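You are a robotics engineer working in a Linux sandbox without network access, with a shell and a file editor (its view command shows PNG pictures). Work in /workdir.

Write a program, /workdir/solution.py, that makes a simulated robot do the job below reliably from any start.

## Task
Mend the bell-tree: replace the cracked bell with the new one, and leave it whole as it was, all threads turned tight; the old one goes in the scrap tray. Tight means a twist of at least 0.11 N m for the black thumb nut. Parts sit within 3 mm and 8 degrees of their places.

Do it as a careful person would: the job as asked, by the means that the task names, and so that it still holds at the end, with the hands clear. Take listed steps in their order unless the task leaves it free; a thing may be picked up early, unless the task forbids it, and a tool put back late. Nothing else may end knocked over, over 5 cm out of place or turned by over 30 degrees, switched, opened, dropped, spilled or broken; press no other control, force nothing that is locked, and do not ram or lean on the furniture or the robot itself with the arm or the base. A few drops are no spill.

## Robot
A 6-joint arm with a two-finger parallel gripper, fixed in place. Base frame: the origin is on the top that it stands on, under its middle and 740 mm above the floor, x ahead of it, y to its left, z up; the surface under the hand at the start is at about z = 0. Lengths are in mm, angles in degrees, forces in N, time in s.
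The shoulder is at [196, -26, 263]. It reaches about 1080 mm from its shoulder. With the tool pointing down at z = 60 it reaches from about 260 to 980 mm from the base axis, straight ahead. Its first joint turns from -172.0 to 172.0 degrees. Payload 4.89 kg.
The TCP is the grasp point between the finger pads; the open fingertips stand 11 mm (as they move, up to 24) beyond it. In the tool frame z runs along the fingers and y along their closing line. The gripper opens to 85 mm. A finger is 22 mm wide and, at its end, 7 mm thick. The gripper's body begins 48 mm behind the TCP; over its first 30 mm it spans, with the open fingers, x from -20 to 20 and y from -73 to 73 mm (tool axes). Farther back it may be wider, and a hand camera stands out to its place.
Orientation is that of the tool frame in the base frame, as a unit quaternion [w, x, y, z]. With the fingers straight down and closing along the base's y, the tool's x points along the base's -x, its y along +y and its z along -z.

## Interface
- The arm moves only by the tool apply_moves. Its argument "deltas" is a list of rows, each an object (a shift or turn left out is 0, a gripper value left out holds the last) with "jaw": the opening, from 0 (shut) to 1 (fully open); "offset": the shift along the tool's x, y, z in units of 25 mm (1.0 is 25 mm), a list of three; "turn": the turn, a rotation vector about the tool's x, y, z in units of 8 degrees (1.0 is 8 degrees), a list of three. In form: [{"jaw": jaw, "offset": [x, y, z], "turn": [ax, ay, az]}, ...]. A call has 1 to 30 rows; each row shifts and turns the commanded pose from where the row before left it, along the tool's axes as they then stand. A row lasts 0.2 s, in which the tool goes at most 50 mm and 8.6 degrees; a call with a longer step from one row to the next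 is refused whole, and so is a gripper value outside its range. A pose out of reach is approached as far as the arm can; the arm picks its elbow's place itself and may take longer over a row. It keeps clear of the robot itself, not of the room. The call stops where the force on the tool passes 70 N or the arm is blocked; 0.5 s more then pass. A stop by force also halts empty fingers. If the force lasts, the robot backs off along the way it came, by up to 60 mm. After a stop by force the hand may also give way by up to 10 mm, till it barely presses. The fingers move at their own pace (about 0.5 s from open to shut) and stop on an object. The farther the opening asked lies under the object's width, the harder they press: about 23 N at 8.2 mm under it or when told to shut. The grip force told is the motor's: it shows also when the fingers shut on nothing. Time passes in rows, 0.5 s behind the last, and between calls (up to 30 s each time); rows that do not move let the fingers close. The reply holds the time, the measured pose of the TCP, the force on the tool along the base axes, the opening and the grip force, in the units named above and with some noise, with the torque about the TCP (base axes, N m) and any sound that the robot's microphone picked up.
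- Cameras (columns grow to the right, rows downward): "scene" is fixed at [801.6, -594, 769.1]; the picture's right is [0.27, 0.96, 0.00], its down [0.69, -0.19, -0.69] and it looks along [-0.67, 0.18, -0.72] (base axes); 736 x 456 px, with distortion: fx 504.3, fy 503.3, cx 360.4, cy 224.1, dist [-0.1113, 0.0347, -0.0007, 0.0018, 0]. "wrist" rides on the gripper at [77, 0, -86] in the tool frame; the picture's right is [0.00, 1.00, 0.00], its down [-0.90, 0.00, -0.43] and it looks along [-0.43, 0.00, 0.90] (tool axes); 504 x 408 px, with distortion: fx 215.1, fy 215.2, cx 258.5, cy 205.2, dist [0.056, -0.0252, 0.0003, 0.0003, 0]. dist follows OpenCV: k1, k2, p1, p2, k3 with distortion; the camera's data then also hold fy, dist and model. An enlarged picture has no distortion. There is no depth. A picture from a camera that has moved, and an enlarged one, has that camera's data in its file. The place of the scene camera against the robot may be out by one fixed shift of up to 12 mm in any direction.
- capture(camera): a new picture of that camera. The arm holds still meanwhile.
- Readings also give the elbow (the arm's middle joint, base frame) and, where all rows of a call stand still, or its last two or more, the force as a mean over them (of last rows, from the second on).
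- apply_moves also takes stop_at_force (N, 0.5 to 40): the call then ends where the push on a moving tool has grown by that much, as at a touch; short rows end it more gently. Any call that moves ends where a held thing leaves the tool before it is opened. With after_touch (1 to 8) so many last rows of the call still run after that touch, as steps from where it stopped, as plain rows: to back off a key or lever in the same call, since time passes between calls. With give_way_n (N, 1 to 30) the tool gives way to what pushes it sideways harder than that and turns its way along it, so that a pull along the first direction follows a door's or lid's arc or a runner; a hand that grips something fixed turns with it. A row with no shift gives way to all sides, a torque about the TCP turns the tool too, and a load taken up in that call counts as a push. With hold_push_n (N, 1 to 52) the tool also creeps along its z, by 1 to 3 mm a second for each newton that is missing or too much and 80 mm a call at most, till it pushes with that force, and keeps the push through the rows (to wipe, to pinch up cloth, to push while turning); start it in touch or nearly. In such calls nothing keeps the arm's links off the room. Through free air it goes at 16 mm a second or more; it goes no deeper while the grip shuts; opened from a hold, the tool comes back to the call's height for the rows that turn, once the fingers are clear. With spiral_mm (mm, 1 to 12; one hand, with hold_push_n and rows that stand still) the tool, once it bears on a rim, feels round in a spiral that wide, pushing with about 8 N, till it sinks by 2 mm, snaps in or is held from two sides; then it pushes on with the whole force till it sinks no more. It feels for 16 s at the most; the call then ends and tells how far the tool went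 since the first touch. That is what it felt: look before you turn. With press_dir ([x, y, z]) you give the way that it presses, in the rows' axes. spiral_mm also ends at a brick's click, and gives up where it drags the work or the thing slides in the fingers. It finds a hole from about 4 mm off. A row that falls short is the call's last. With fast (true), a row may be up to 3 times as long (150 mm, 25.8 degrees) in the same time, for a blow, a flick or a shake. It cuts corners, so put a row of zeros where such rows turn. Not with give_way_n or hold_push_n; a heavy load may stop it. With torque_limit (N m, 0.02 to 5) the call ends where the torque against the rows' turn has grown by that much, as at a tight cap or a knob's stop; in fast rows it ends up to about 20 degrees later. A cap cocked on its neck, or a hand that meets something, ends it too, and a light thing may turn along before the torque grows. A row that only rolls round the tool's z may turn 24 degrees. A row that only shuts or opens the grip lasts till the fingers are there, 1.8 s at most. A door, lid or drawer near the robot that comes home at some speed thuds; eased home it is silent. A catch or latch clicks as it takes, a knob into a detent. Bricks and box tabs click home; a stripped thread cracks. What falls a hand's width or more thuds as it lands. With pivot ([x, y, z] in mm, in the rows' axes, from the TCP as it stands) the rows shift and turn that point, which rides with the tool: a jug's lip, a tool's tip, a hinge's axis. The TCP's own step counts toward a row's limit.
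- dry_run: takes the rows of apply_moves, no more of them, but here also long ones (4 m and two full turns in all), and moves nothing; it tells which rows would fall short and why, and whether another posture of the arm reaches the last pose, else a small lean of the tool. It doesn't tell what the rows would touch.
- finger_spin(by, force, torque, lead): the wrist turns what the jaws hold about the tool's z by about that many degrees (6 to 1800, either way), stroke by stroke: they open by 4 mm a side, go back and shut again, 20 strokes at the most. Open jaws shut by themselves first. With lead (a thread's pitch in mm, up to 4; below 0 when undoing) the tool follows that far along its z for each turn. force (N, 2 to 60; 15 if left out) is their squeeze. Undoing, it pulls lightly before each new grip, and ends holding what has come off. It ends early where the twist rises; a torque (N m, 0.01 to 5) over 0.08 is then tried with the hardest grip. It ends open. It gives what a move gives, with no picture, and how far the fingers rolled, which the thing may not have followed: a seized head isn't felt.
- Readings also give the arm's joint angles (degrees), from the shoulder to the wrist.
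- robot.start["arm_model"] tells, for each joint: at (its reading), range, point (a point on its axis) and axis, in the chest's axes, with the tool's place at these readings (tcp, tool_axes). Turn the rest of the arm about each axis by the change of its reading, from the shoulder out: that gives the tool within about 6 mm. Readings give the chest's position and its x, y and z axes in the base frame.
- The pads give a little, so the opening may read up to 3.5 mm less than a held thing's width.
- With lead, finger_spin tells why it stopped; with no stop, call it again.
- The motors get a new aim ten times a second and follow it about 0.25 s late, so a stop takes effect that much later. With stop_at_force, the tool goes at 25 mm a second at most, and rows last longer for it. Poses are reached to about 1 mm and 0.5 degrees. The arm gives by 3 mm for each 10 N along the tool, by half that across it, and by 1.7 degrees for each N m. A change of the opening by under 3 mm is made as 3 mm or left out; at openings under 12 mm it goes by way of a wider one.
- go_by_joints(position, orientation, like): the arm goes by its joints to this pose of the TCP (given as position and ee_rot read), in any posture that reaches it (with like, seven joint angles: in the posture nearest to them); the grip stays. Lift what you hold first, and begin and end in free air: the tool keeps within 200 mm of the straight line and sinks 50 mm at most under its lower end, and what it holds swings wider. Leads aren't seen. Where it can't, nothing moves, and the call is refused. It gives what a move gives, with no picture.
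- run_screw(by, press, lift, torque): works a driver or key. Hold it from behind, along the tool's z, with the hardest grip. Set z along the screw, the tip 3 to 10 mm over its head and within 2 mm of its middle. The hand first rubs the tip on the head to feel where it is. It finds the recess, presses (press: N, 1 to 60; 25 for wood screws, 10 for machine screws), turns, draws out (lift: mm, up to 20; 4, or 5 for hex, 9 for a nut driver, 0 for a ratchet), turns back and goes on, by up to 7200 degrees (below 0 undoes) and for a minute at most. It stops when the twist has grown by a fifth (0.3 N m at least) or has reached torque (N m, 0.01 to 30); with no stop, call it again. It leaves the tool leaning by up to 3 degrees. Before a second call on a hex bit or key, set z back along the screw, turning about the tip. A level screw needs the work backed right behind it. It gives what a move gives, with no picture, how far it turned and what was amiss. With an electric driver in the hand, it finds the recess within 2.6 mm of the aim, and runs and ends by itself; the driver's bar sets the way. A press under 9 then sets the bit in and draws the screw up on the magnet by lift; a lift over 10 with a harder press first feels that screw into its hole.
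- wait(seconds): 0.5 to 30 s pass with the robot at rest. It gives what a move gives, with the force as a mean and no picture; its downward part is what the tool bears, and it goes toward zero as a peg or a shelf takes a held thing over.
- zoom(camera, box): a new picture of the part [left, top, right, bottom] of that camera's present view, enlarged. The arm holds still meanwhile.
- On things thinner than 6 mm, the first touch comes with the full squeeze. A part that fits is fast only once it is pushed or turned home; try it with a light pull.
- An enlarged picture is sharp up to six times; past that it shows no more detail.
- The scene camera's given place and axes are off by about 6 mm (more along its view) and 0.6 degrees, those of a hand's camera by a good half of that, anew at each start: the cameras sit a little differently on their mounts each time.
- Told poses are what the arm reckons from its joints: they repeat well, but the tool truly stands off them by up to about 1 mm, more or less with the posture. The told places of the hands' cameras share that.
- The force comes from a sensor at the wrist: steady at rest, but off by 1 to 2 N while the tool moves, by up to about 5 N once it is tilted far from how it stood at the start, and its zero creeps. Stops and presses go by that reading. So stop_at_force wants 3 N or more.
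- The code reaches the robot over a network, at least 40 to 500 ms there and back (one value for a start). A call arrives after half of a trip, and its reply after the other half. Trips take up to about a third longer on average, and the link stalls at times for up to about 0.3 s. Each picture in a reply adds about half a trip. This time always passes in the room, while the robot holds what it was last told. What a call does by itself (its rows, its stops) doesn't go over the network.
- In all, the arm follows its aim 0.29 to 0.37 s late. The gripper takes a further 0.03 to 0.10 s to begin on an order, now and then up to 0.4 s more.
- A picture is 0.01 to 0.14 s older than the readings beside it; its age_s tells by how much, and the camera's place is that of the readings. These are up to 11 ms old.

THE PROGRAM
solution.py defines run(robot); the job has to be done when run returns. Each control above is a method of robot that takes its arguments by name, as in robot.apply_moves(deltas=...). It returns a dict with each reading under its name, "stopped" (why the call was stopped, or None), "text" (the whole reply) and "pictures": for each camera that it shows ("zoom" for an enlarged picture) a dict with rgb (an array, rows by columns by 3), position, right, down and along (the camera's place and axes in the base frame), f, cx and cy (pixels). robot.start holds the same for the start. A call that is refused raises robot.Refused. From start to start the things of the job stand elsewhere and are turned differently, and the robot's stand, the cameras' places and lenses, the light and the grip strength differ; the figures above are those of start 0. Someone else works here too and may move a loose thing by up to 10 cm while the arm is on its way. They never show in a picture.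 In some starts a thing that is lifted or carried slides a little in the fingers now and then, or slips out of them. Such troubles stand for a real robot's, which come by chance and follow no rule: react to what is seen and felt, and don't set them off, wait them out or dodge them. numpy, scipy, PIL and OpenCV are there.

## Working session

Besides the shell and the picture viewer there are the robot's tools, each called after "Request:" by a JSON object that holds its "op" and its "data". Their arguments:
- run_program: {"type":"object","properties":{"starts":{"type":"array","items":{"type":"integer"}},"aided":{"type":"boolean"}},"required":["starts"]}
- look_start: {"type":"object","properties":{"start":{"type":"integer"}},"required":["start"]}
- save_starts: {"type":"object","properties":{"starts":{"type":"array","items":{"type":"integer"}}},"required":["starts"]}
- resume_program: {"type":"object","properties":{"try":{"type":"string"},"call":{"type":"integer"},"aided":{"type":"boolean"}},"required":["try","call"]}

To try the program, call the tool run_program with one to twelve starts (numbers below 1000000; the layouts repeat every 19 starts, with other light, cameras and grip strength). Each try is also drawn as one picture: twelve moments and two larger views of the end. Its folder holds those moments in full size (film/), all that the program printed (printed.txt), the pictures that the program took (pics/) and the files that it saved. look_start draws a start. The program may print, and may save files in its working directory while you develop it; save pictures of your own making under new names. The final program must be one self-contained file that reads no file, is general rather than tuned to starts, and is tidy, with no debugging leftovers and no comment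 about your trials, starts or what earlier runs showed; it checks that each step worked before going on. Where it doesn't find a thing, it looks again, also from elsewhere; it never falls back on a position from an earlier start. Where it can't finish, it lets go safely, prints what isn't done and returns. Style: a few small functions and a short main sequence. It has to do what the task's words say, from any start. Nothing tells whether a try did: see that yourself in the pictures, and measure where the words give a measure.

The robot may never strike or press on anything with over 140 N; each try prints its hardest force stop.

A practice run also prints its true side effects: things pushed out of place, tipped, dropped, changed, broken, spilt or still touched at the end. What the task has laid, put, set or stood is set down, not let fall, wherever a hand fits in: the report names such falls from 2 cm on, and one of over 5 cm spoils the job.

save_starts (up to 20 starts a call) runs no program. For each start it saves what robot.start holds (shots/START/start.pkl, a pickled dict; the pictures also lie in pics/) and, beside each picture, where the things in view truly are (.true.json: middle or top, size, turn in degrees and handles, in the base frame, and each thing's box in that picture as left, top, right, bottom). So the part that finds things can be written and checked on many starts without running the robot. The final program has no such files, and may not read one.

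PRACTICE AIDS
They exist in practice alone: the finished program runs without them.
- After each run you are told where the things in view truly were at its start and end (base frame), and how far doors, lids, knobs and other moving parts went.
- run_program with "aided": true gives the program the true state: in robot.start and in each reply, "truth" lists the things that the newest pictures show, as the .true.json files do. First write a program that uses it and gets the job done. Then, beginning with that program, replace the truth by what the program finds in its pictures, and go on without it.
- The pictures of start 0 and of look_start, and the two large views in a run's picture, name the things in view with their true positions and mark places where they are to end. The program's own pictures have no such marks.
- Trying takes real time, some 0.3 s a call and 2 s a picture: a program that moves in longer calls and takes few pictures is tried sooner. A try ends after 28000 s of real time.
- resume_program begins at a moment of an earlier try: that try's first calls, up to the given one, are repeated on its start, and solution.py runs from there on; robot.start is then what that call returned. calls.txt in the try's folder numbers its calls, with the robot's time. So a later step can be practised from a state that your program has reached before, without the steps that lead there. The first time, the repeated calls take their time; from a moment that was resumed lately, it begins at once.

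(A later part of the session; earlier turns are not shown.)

View /workdir/pics/m.png

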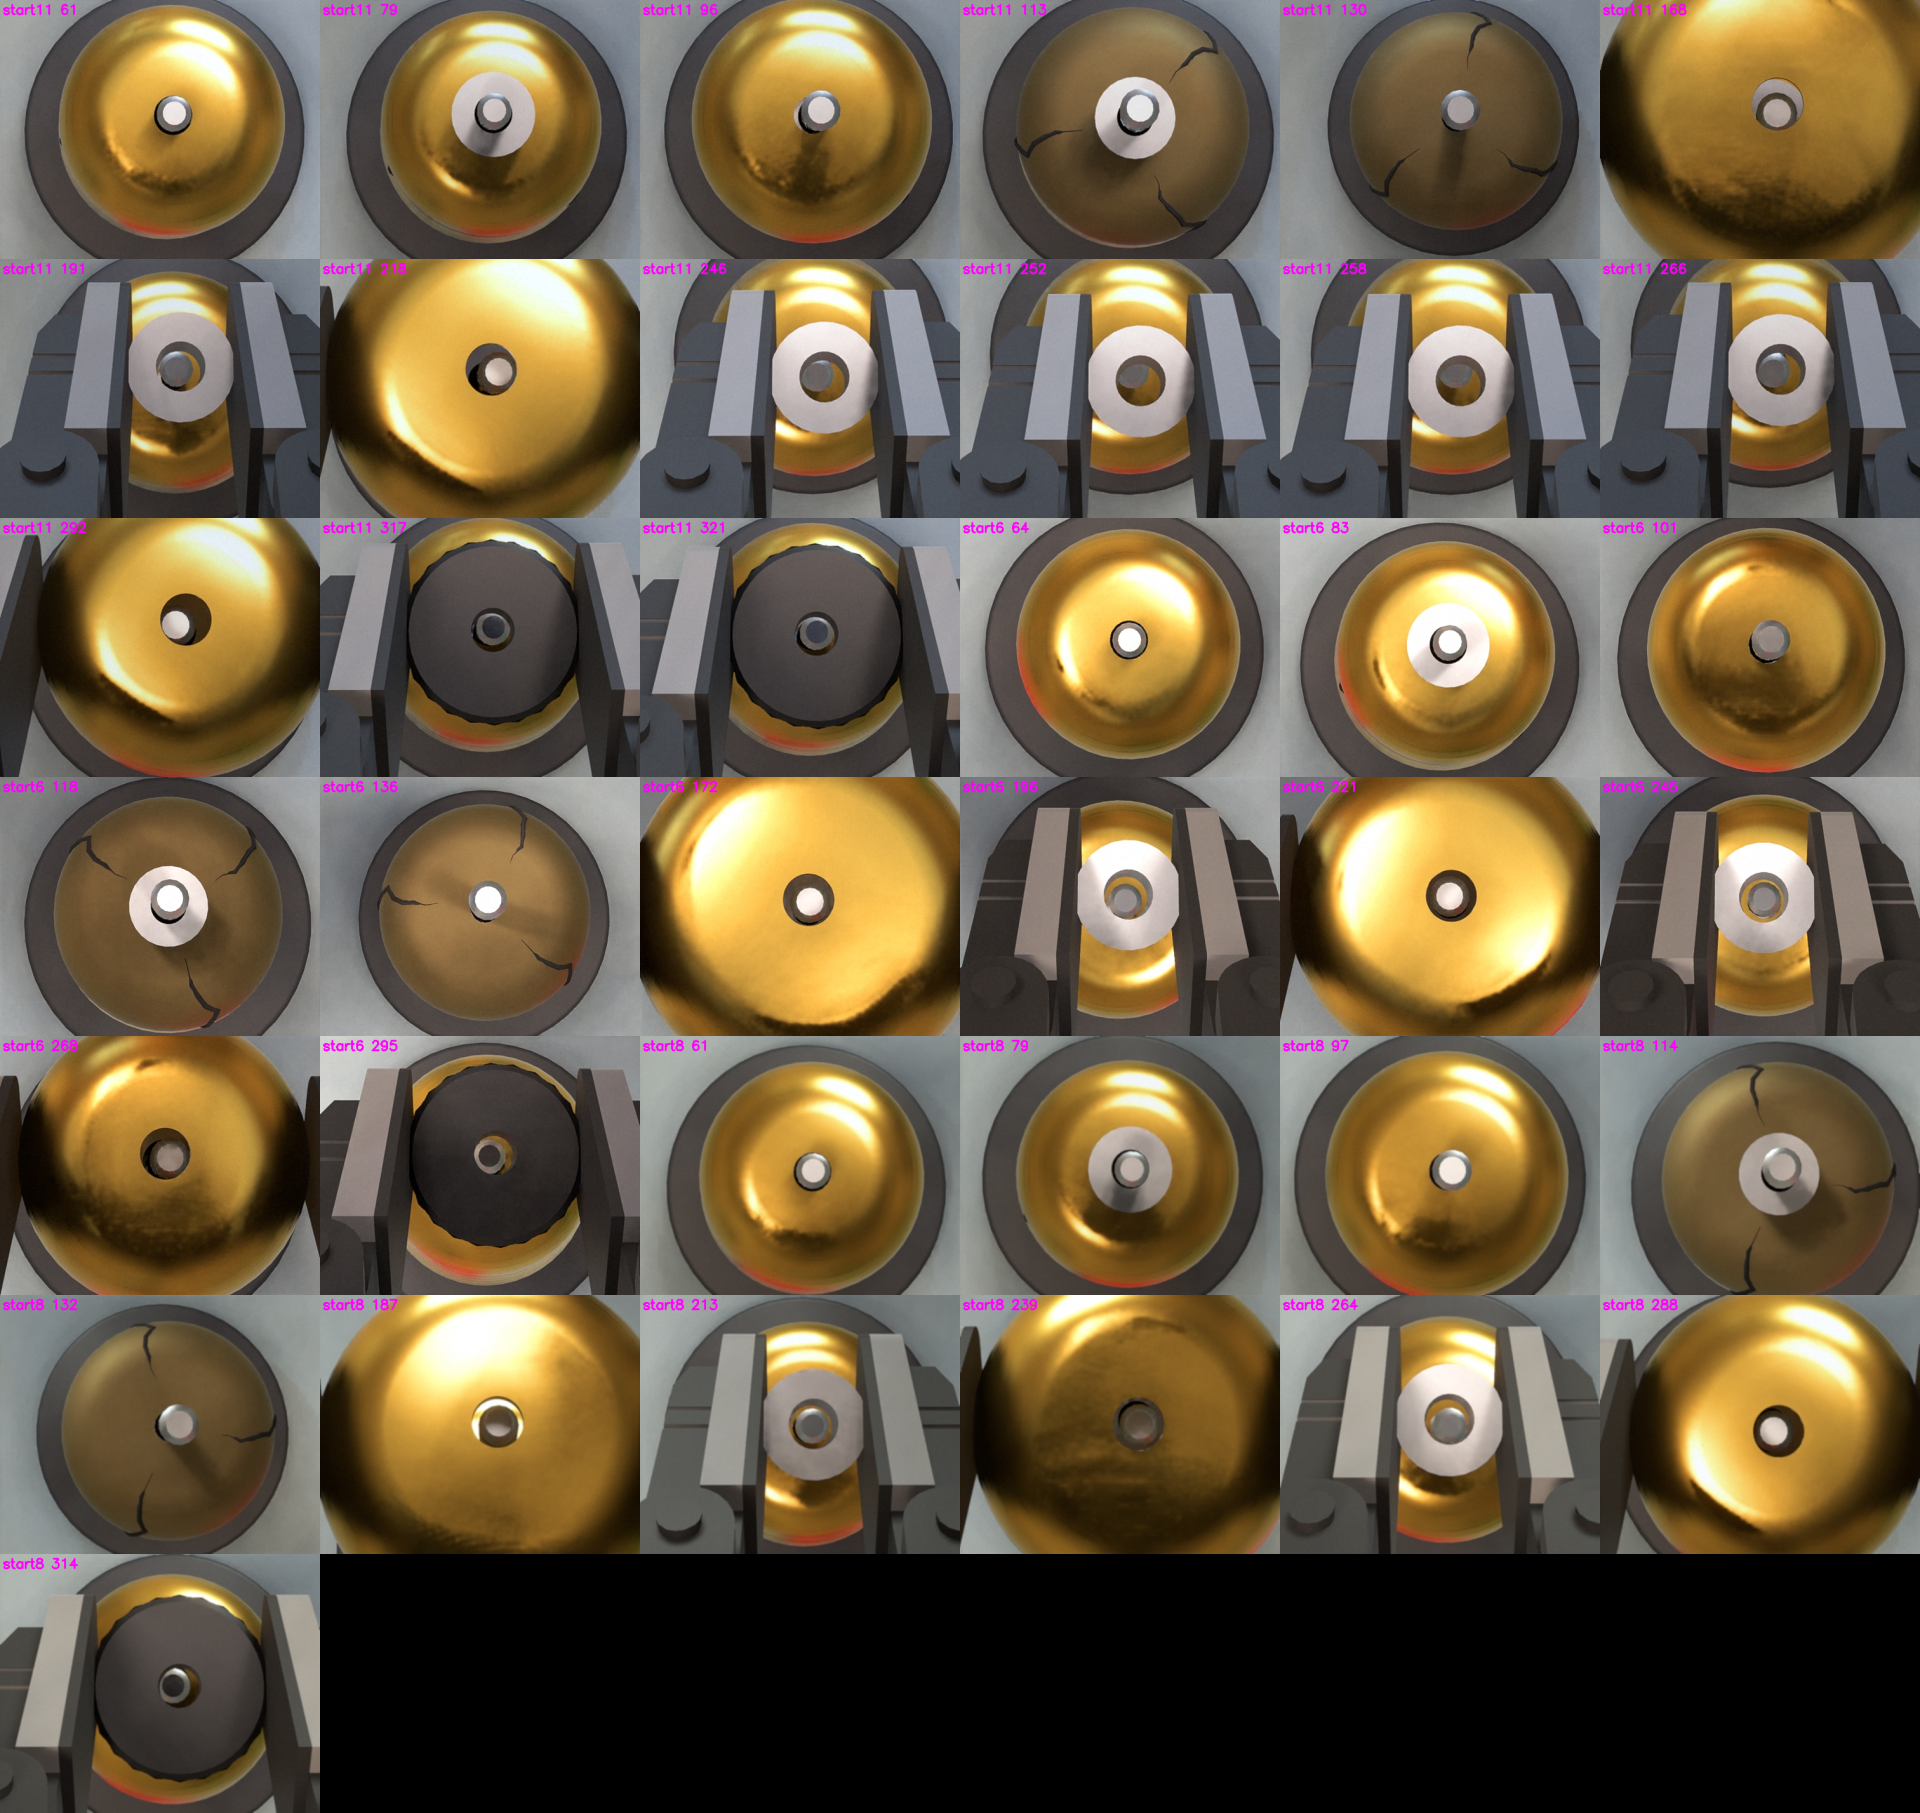

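```bash
cd /workdir && wc -l dev/main.py && sed -n 1,400p dev/main.py
```

```text
794 dev/main.py
"""Mends the bell-tree: strips it down to the cracked bell, scraps that, and builds it up with the new one.

Lengths are in mm and angles in degrees, in the base frame. A pose of the hand is [x, y, z, heading, lean, roll].
Parts are held with a leaning hand: the rod then passes the palm, and the wrist camera looks down their bore.
"""
from dataclasses import dataclass
from functools import cached_property

import cv2
import numpy as np
from scipy import ndimage
from scipy.optimize import least_squares
from scipy.spatial import cKDTree
from scipy.spatial.transform import Rotation

UP = np.array([0.0, 0.0, 1.0])
FINGERS_DOWN = Rotation.from_euler("x", 180, degrees=True)
CAMERA = np.array([77.0, 0.0, -86.0])
HAND_BALLS = np.array([[0, 40, -55, 30], [0, -40, -55, 30], [0, 0, -105, 42], [80, 0, -102, 26],
                       [-58, 0, -105, 30], [0, 0, -170, 44], [0, 0, -242, 62]])
TURNS = np.arange(-135, 151, 15)
FINGER_ROW, PAD = 225, 11.0
LEAN, TRAVEL_Z, LOOK_Z, SURVEY_Z, HOVER = -39.0, 232.0, 380.0, 540.0, 40.0
ROD_TOP, NUT_SEAT, TIER, PITCH, TIGHT = 195.0, 189.5, 23.9, 1.0, 0.17
TRAY_SIDE, TRAY_RIM, TRAY_FLOOR = 130.0, 25.0, 4.0
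BELL_WIDTHS = (44.8, 49.9, 54.6, 60.4)


class Mishap(Exception):
    """A step did not work out."""


# ---------------------------------------------------------------- geometry

def length(vectors):
    return np.linalg.norm(vectors, axis=-1)


def unit(vectors):
    return np.asarray(vectors, float) / length(vectors)[..., None]


def across(axis):
    """Two unit vectors at right angles to an axis and to each other."""
    first = unit(np.cross(axis, UP if abs(axis[2]) < 0.7 else [0.0, 1.0, 0.0]))
    return np.array([first, np.cross(axis, first)])


def spokes(count, axis=UP):
    turn = np.linspace(0, 2 * np.pi, count, endpoint=False)
    return np.c_[np.cos(turn), np.sin(turn)] @ across(axis)


def lattice(middle, reach, step):
    """A square of points on the table."""
    ticks = np.arange(-reach, reach + 1, step)
    return np.stack(np.meshgrid(middle[0] + ticks, middle[1] + ticks, [0.0]), -1).reshape(-1, 3)


def angle_between(first, second):
    return np.degrees(np.arccos(np.clip(first @ second, -1, 1)))


def attitude(pose):
    return Rotation.from_euler("ZYX", pose[3:], degrees=True) * FINGERS_DOWN


def to_base(pose, point):
    return pose[:3] + attitude(pose).apply(point)


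def to_tool(pose, point):
    return attitude(pose).inv().apply(point - pose[:3])


def shifted(pose, shift):
    return pose + np.r_[shift, 0, 0, 0]


def raised(pose, height):
    return shifted(pose, max(height - pose[2], 0) * UP)


def easy_heading(point):
    """The heading that leaves the last joint in the middle of its range."""
    x, y = point[0] - 60, point[1]
    return np.degrees(np.arctan2(y, x) - np.arcsin(min(134 / np.hypot(x, y), 1))) + 180


def make_pose(position, rotation):
    heading, lean, roll = (rotation * FINGERS_DOWN).as_euler("ZYX", degrees=True)
    easy = easy_heading(position)
    return np.r_[position, easy + (heading - easy + 180) % 360 - 180, lean, roll]


def poses_for(hold, middle, axis=UP, turns=TURNS):
    """Poses, one for each heading, that bring a point and an axis of the tool frame to a middle and an axis."""
    point, (x, y, z) = hold
    tilt = Rotation.from_rotvec(np.cross(UP, axis) / np.sinc(angle_between(UP, axis) / 180))
    lean, roll = np.degrees([-np.arcsin(x), np.arctan2(-y, -z)])
    rotations = [tilt * attitude(np.r_[middle, easy_heading(middle) + turn, lean, roll]) for turn in turns]
    return [make_pose(middle - rotation.apply(point), rotation) for rotation in rotations]


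def upward(lean):
    """The way up in the frame of a hand that leans so."""
    return np.array([-np.sin(np.radians(lean)), 0.0, -np.cos(np.radians(lean))])


def pad_middle(opening):
    """The middle of the square that ends the finger pads, in the tool frame."""
    return np.array([0, 0, np.sqrt(57.15 ** 2 - (max(opening, 33) / 2 - 4.9) ** 2) - 32 - PAD])


def pad_depth(lean):
    """How far the pads' lowest corner lies under their middle."""
    return PAD * abs(upward(lean)).sum()


def arm_balls(pose):
    """Middles and radii of balls that cover the hand and the three wrist joints."""
    middles = to_base(pose, HAND_BALLS[:, :3])
    swing = np.radians(easy_heading(middles[-1]))
    hinge = np.array([np.sin(swing), -np.cos(swing), 0.0])
    joint = middles[-1] + 100 * unit(np.cross(hinge, attitude(pose).apply(UP)))
    return np.vstack([middles, joint, joint - 127 * hinge]), np.r_[HAND_BALLS[:, 3], 62, 62]


# ---------------------------------------------------------------- pictures

class View:
    """A picture of the wrist camera, with the camera's place corrected by the mount's shift and turn."""

    def __init__(self, picture, mount):
        self.picture, self.rgb = picture, picture["rgb"]
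        self.focal = np.array([picture["f"], picture.get("fy", picture["f"])])
        self.centre = np.array([picture["cx"], picture["cy"]])
        self.dist = picture.get("dist", np.zeros(5))
        self.remount(mount)

    def remount(self, mount):
        told = np.array([self.picture[key] for key in ("right", "down", "along")]).T
        self.eye = self.picture["position"] + told @ mount[:3]
        self.axes = told @ Rotation.from_rotvec(mount[3:], degrees=True).as_matrix()

    def bulge(self, flat):
        square = np.minimum((flat ** 2).sum(-1, keepdims=True), 2.5)
        return 1 + self.dist[0] * square + self.dist[1] * square ** 2

    def project(self, points):
        local = (points - self.eye) @ self.axes
        flat = local[..., :2] / np.maximum(local[..., 2:], 1.0)
        return flat * self.bulge(flat) * self.focal + self.centre

    def rays(self, pixels):
        flat = (pixels - self.centre) / self.focal
        return unit(np.c_[flat / self.bulge(flat / self.bulge(flat)), np.ones(len(flat))] @ self.axes.T)

    def scale(self, point):
        """Pixels per mm at a point."""
        return self.focal[0] / max((point - self.eye) @ self.axes[:, 2], 1.0)

    def sample(self, image, points):
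        columns, rows = np.moveaxis(self.project(points), -1, 0)
        return ndimage.map_coordinates(image.astype(np.float32), [rows, columns], order=0)

    @cached_property
    def tints(self):
        """Brightness, redness and blueness, as logarithms."""
        red, green, blue = np.log(cv2.GaussianBlur(self.rgb.astype(np.float32), (0, 0), 1.2) + 8).transpose(2, 0, 1)
        return np.array([green, red - green, blue - green])

    @cached_property
    def colours(self):
        light, red, blue = self.tints
        return {"gold": (blue < -0.4) & (red > 0.05) & (red < 0.55), "red": (red > 0.55) & (blue > -0.35),
                "dark": (light < np.median(light[:FINGER_ROW]) - 0.35) & (abs(red) < 0.3) & (blue > -0.3),
                "green": red < -0.2}

    def share(self, colour, places, pattern):
        """For each place, the share of a pattern of points around it that has a colour."""
        return self.sample(self.colours[colour], places[:, None] + pattern).mean(1)

    @cached_property
    def edges(self):
        """Pixels on sharp edges, the angles of their normals, and how faint they are beside their neighbours."""
        lab = cv2.cvtColor((self.rgb / 255).astype(np.float32) ** 0.8, cv2.COLOR_RGB2Lab)
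        lab = cv2.GaussianBlur(lab * np.float32([1, 1.7, 1.7]), (0, 0), 1.2)
        gx, gy = cv2.Sobel(lab, -1, 1, 0), cv2.Sobel(lab, -1, 0, 1)
        cos2, sin2 = (gx * gx - gy * gy).sum(2), 2 * (gx * gy).sum(2)
        strength, angle = np.hypot(cos2, sin2) ** 0.5, np.arctan2(sin2, cos2) / 2
        gain = 20 * strength / max(np.percentile(strength, 35), 2.0)
        ridge = cv2.Canny(np.int16(gain * np.cos(angle)), np.int16(gain * np.sin(angle)), 50, 80, L2gradient=True)
        sharp = strength > 1.6 * cv2.morphologyEx(strength, cv2.MORPH_OPEN, np.ones((9, 9)))
        rows, columns = np.nonzero((ridge > 0) & sharp)
        faint = 1 - strength / cv2.dilate(strength + 1e-3, np.ones((15, 15)))
        return np.c_[columns, rows], angle[rows, columns], faint[rows, columns]


class Shape:
    """A round part: its profile as (radius, height) pairs, and the radius and depth of the bore in its top."""

    def __init__(self, profile, bore=0.0, depth=0.0):
        self.profile, self.bore, self.depth = np.array(profile, float), bore, depth
        self.radius, self.height = self.profile.max(0)

    def extent(self, axis):
        """How far the part reaches below its middle when its axis points so."""
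        return (self.profile @ [length(axis[:2]), -axis[2]]).max() + axis[2] * self.height / 2

    def outline(self, view, middle, axis):
        radii, levels = (self.profile - [0, self.height / 2]).T[..., None, None]
        skin = (radii * spokes(120, axis) + levels * axis).reshape(-1, 3)
        pixels = view.project(middle + skin)
        hull = cv2.convexHull(pixels.astype(np.float32), returnPoints=False)[:, 0]
        hull = np.r_[hull, hull[0]]
        arc = np.r_[0, length(np.diff(pixels[hull], axis=0)).cumsum()]
        even = np.linspace(0, arc[-1], 72, endpoint=False)
        return np.array([np.interp(even, arc, column) for column in skin[hull].T]).T, np.ones(72, bool)

    def rims(self, view, middle, axis):
        side = (view.eye - middle) @ axis
        far, near = sorted([self.height / 2, self.height / 2 - self.depth], key=lambda level: level * side)
        for level, margin in ((near, 0.01), (far, -0.3)) if self.bore else ():
            rim = self.bore * spokes(36, axis) + level * axis
            sight = unit(view.eye - middle - rim)
            passing = rim + sight * ((near - level) / (sight @ axis + 1e-9))[:, None] - near * axis
            yield rim, (length(passing) < self.bore + margin) & (abs(sight @ axis) > 0.4)

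    def contour(self, view, middle, axis):
        """The points of the outline and the bore that a view shows, from the middle, and their normals' angles."""
        points, angles = [], []
        for loop, shown in (self.outline(view, middle, axis), *self.rims(view, middle, axis)):
            pixels = view.project(middle + loop)
            along = np.roll(pixels, -1, 0) - np.roll(pixels, 1, 0)
            points.append(loop[shown])
            angles.append(np.arctan2(-along[:, 0], along[:, 1])[shown])
        return np.concatenate(points), np.concatenate(angles)


def bell_shape(width):
    radius, arc = 0.511 * width, np.linspace(0, np.pi / 2, 9)
    shoulder = np.c_[radius * (0.61 + 0.39 * np.cos(arc)), 9.4 + 12.6 * np.sin(arc)]
    return Shape([(radius, 0), *shoulder], 3.5, 2)


NUT = Shape([(7.3, 0), (14.1, 6.5), (14.1, 14), (13.1, 15)], 3.3, 15)
SPACER = Shape([(8, 0), (8, 22)], 3.5, 22)
FOOT = Shape([(55, 0), (55, 11)])
ROD_END = Shape([(3, 0), (3, 7), (2.07, 8)], 2.07)


def vote(view, shape, middle, axis, reach):
    """The share of the contour that edges support, at the best place within reach on the same level, and that pose."""
    scale = view.scale(middle)
    cell = max(1.2 * scale, 2)
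    offsets, angles = shape.contour(view, middle, axis)
    pixels, edge_angles, _ = view.edges
    point, edge = np.nonzero(np.cos(2 * (angles[:, None] - edge_angles)) > 0.9)
    shifts = (pixels[edge] - view.project(middle + offsets)[point]) / cell
    size = int(reach * scale / cell) + 2
    near = length(shifts) < size - 1
    bins = np.floor(shifts[near]).astype(int) + size
    votes = np.zeros((len(offsets), 2 * size + 1, 2 * size + 1), bool)
    for right, down in np.ndindex(2, 2):
        votes[point[near], bins[:, 0] + right, bins[:, 1] + down] = True
    share = votes.mean(0)
    best = np.array(np.unravel_index(share.argmax(), share.shape)) - size
    sight = middle + view.axes[:, :2] @ best * cell / scale - view.eye
    return share.max(), view.eye + sight * (middle[2] - view.eye[2]) / sight[2], axis


def match(view, shape, middle, axis, reach):
    """Pairs contour points with edges: the points, their pixels and normals, and the share that found a partner."""
    def key(pixels, angles, faint):
        return np.c_[pixels / max(reach * view.scale(middle), 2), 1.5 * np.cos(2 * angles), 1.5 * np.sin(2 * angles), 0.7 * faint]

    offsets, angles = shape.contour(view, middle, axis)
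    gap, index = cKDTree(key(*view.edges)).query(key(view.project(middle + offsets), angles, 0 * angles))
    found = gap < 1
    return offsets[found], view.edges[0][index[found]], np.c_[np.cos(angles), np.sin(angles)][found], found.mean()


def fit(view, shape, guess, guess_axis, slack=(10, 10, 10), tilt_slack=10.0, reaches=(3, 2, 1.2, 0.8, 0.5)):
    """Fits a shape to the edges near a guess. Gives the share of its contour that fits, its middle and its axis."""
    middle, axis = guess, guess_axis
    for reach in reaches:
        offsets, pixels, normals, _ = match(view, shape, middle, axis, reach)

        def misfit(step):
            turn = Rotation.from_rotvec(step[3:] @ across(axis), degrees=True)
            gaps = ((view.project(middle + step[:3] + offsets @ turn.as_matrix().T) - pixels) * normals).sum(1)
            gaps /= view.scale(middle)
            return np.r_[gaps / np.hypot(1, 4 * gaps / reach) ** 0.5 / 0.7, (middle + step[:3] - guess) / slack,
                         np.degrees(turn.apply(axis) - guess_axis) / tilt_slack]

        step = least_squares(misfit, np.zeros(5), max_nfev=6).x
        middle, axis = middle + step[:3], Rotation.from_rotvec(step[3:] @ across(axis), degrees=True).apply(axis)
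    return match(view, shape, middle, axis, 0.5)[3], middle, axis


def best(results):
    return max(results, key=lambda result: result[0])


def tilts(axis):
    return [axis, *unit(axis + 0.3 * spokes(8, axis))]


def spot_tree(view):
    """How much the likeliest place looks like a cone of brass on a dark foot, and that place."""
    places, ring = lattice(view.eye, 600, 6), spokes(12)
    cone = np.concatenate([radius * ring + height * UP for radius, height in ((32, 52), (30, 75), (27, 99))])
    score = view.share("gold", places, cone) * view.share("dark", places, 48 * ring + 11 * UP)
    score *= 1 - view.share("dark", places, 68 * ring) - view.share("gold", places, 68 * ring)
    return score.max(), places[score.argmax()]


def spot_tray(views, near):
    """The share of the tray that shows red at its likeliest place, and that place."""
    places = lattice(near, 500, 5)
    red = np.any([view.sample(view.colours["red"], places + TRAY_RIM * UP) for view in views], axis=0)
    densest = places[ndimage.uniform_filter(red.reshape(201, 201).astype(float), 22).argmax()]
    patch = places[red & (length(places - densest) < TRAY_SIDE)]
    return len(patch) * 25 / TRAY_SIDE ** 2, patch.mean(0) if len(patch) else near


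def bare_table(view, tree):
    """The pixels of the smooth surface that the tree stands on."""
    slope = np.linalg.norm(np.gradient(view.tints * np.reshape([1, 3, 3], (3, 1, 1)), axis=(1, 2)), axis=(0, 1))
    smooth = slope < 0.012 + 2 * np.median(slope[:FINGER_ROW])
    around = tree + np.concatenate([radius * spokes(40) for radius in (90, 130, 170)])
    around = around[view.sample(smooth & ~view.colours["dark"], around) > 0]
    if len(around) < 20:
        return np.zeros_like(smooth)
    light, red, blue = [tint - np.median(view.sample(tint, around)) for tint in view.tints]
    alike = smooth & (abs(light + 0.2) < 0.65) & (abs(red + 0.03) < 0.1) & (abs(blue - 0.04) < 0.16)
    labels = ndimage.label(ndimage.binary_opening(alike, iterations=2))[0]
    table = labels == 1 + np.bincount(view.sample(labels, around).astype(int), minlength=2)[1:].argmax()
    return ndimage.binary_closing(table, iterations=2)


def spot_bell(views, tables, tree):
    """The likeliest place of a loose bell: a disc of brass with bare table or felt around it."""
    places, scores = lattice(tree, 500, 5) + 20 * UP, []
    for view, table in zip(views, tables):
        ground = view.sample(table | view.colours["green"], places[:, None] + 46 * spokes(16)).mean(1)
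        scores.append(view.share("gold", places, 22 * spokes(12)) ** 2 * ground)
    return places[(np.sum(scores, axis=0) * (length(places - tree) > 80)).argmax()]


def tall_points(first, second):
    """Points of things that stand high above the table, from two pictures taken side by side."""
    greys = [cv2.cvtColor(view.rgb[:FINGER_ROW], cv2.COLOR_RGB2GRAY) for view in (first, second)]
    corners = cv2.goodFeaturesToTrack(greys[0], 600, 0.01, 4)
    moved = cv2.calcOpticalFlowPyrLK(*greys, corners, None, winSize=(13, 13))[0]
    back = cv2.calcOpticalFlowPyrLK(*greys[::-1], moved, None, winSize=(13, 13))[0]
    rays, other_rays, base = first.rays(corners[:, 0]), second.rays(moved[:, 0]), second.eye - first.eye
    normals = np.cross(rays, other_rays)
    points = first.eye + rays * ((np.cross(base, other_rays) * normals).sum(1) / (length(normals) ** 2 + 1e-12))[:, None]
    sound = (length(back - corners)[:, 0] < 0.5) & (abs(normals @ unit(base)) < 0.003)
    points = points[sound & (points[:, 2] > 60) & (points[:, 2] < 350)]
    return points[(length(points[:, None] - points) < 45).sum(1) > 3]


def calibrate(sightings, tree):
    """The tree's place and the camera's mount that best explain where its nut and foot were seen."""
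    seen = [(view, (middle - view.eye) @ view.axes, level, radius) for view, middle, level, radius in sightings]

    def misfit(values):
        gaps = [values[2:] / [0.7, 3, 3, 3, 0.3, 0.3, 0.3]]
        for view, local, level, radius in seen:
            view.remount(values[3:])
            gap, sight = (values[:3] + level * UP - view.eye) @ view.axes - local, unit(local)
            gaps.append(np.r_[across(sight) @ gap / 0.2, sight @ gap * radius / (0.15 * length(local))])
        return np.concatenate(gaps)

    return np.split(least_squares(misfit, np.r_[tree, np.zeros(6)], loss="soft_l1").x, [3])


# ---------------------------------------------------------------- the arm

@dataclass(eq=False)
class Part:
    name: str
    shape: Shape
    width: float
    seat: float
    middle: np.ndarray
    axis: np.ndarray

    def grips(self):
        """Poses that grip the part, with a penalty each. A fallen part is taken so that the hand can right it."""
        tilt, pad = angle_between(self.axis, UP), pad_middle(self.width)
        foot = self.middle - self.shape.height / 2 * self.axis
        if tilt < 32:
            return [(pose, 15 * abs(lean - LEAN) + 4 * abs(pose[5])) for lean in (LEAN, -50, -25, -10)
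                    for pose in poses_for((pad, upward(lean)), foot + pad_depth(lean) * self.axis, self.axis)]
        centre = foot + pad_depth(45) * self.axis
        centre[2] = max(centre[2], self.middle[2] - self.shape.extent(self.axis) + pad_depth(45) + 1)
```

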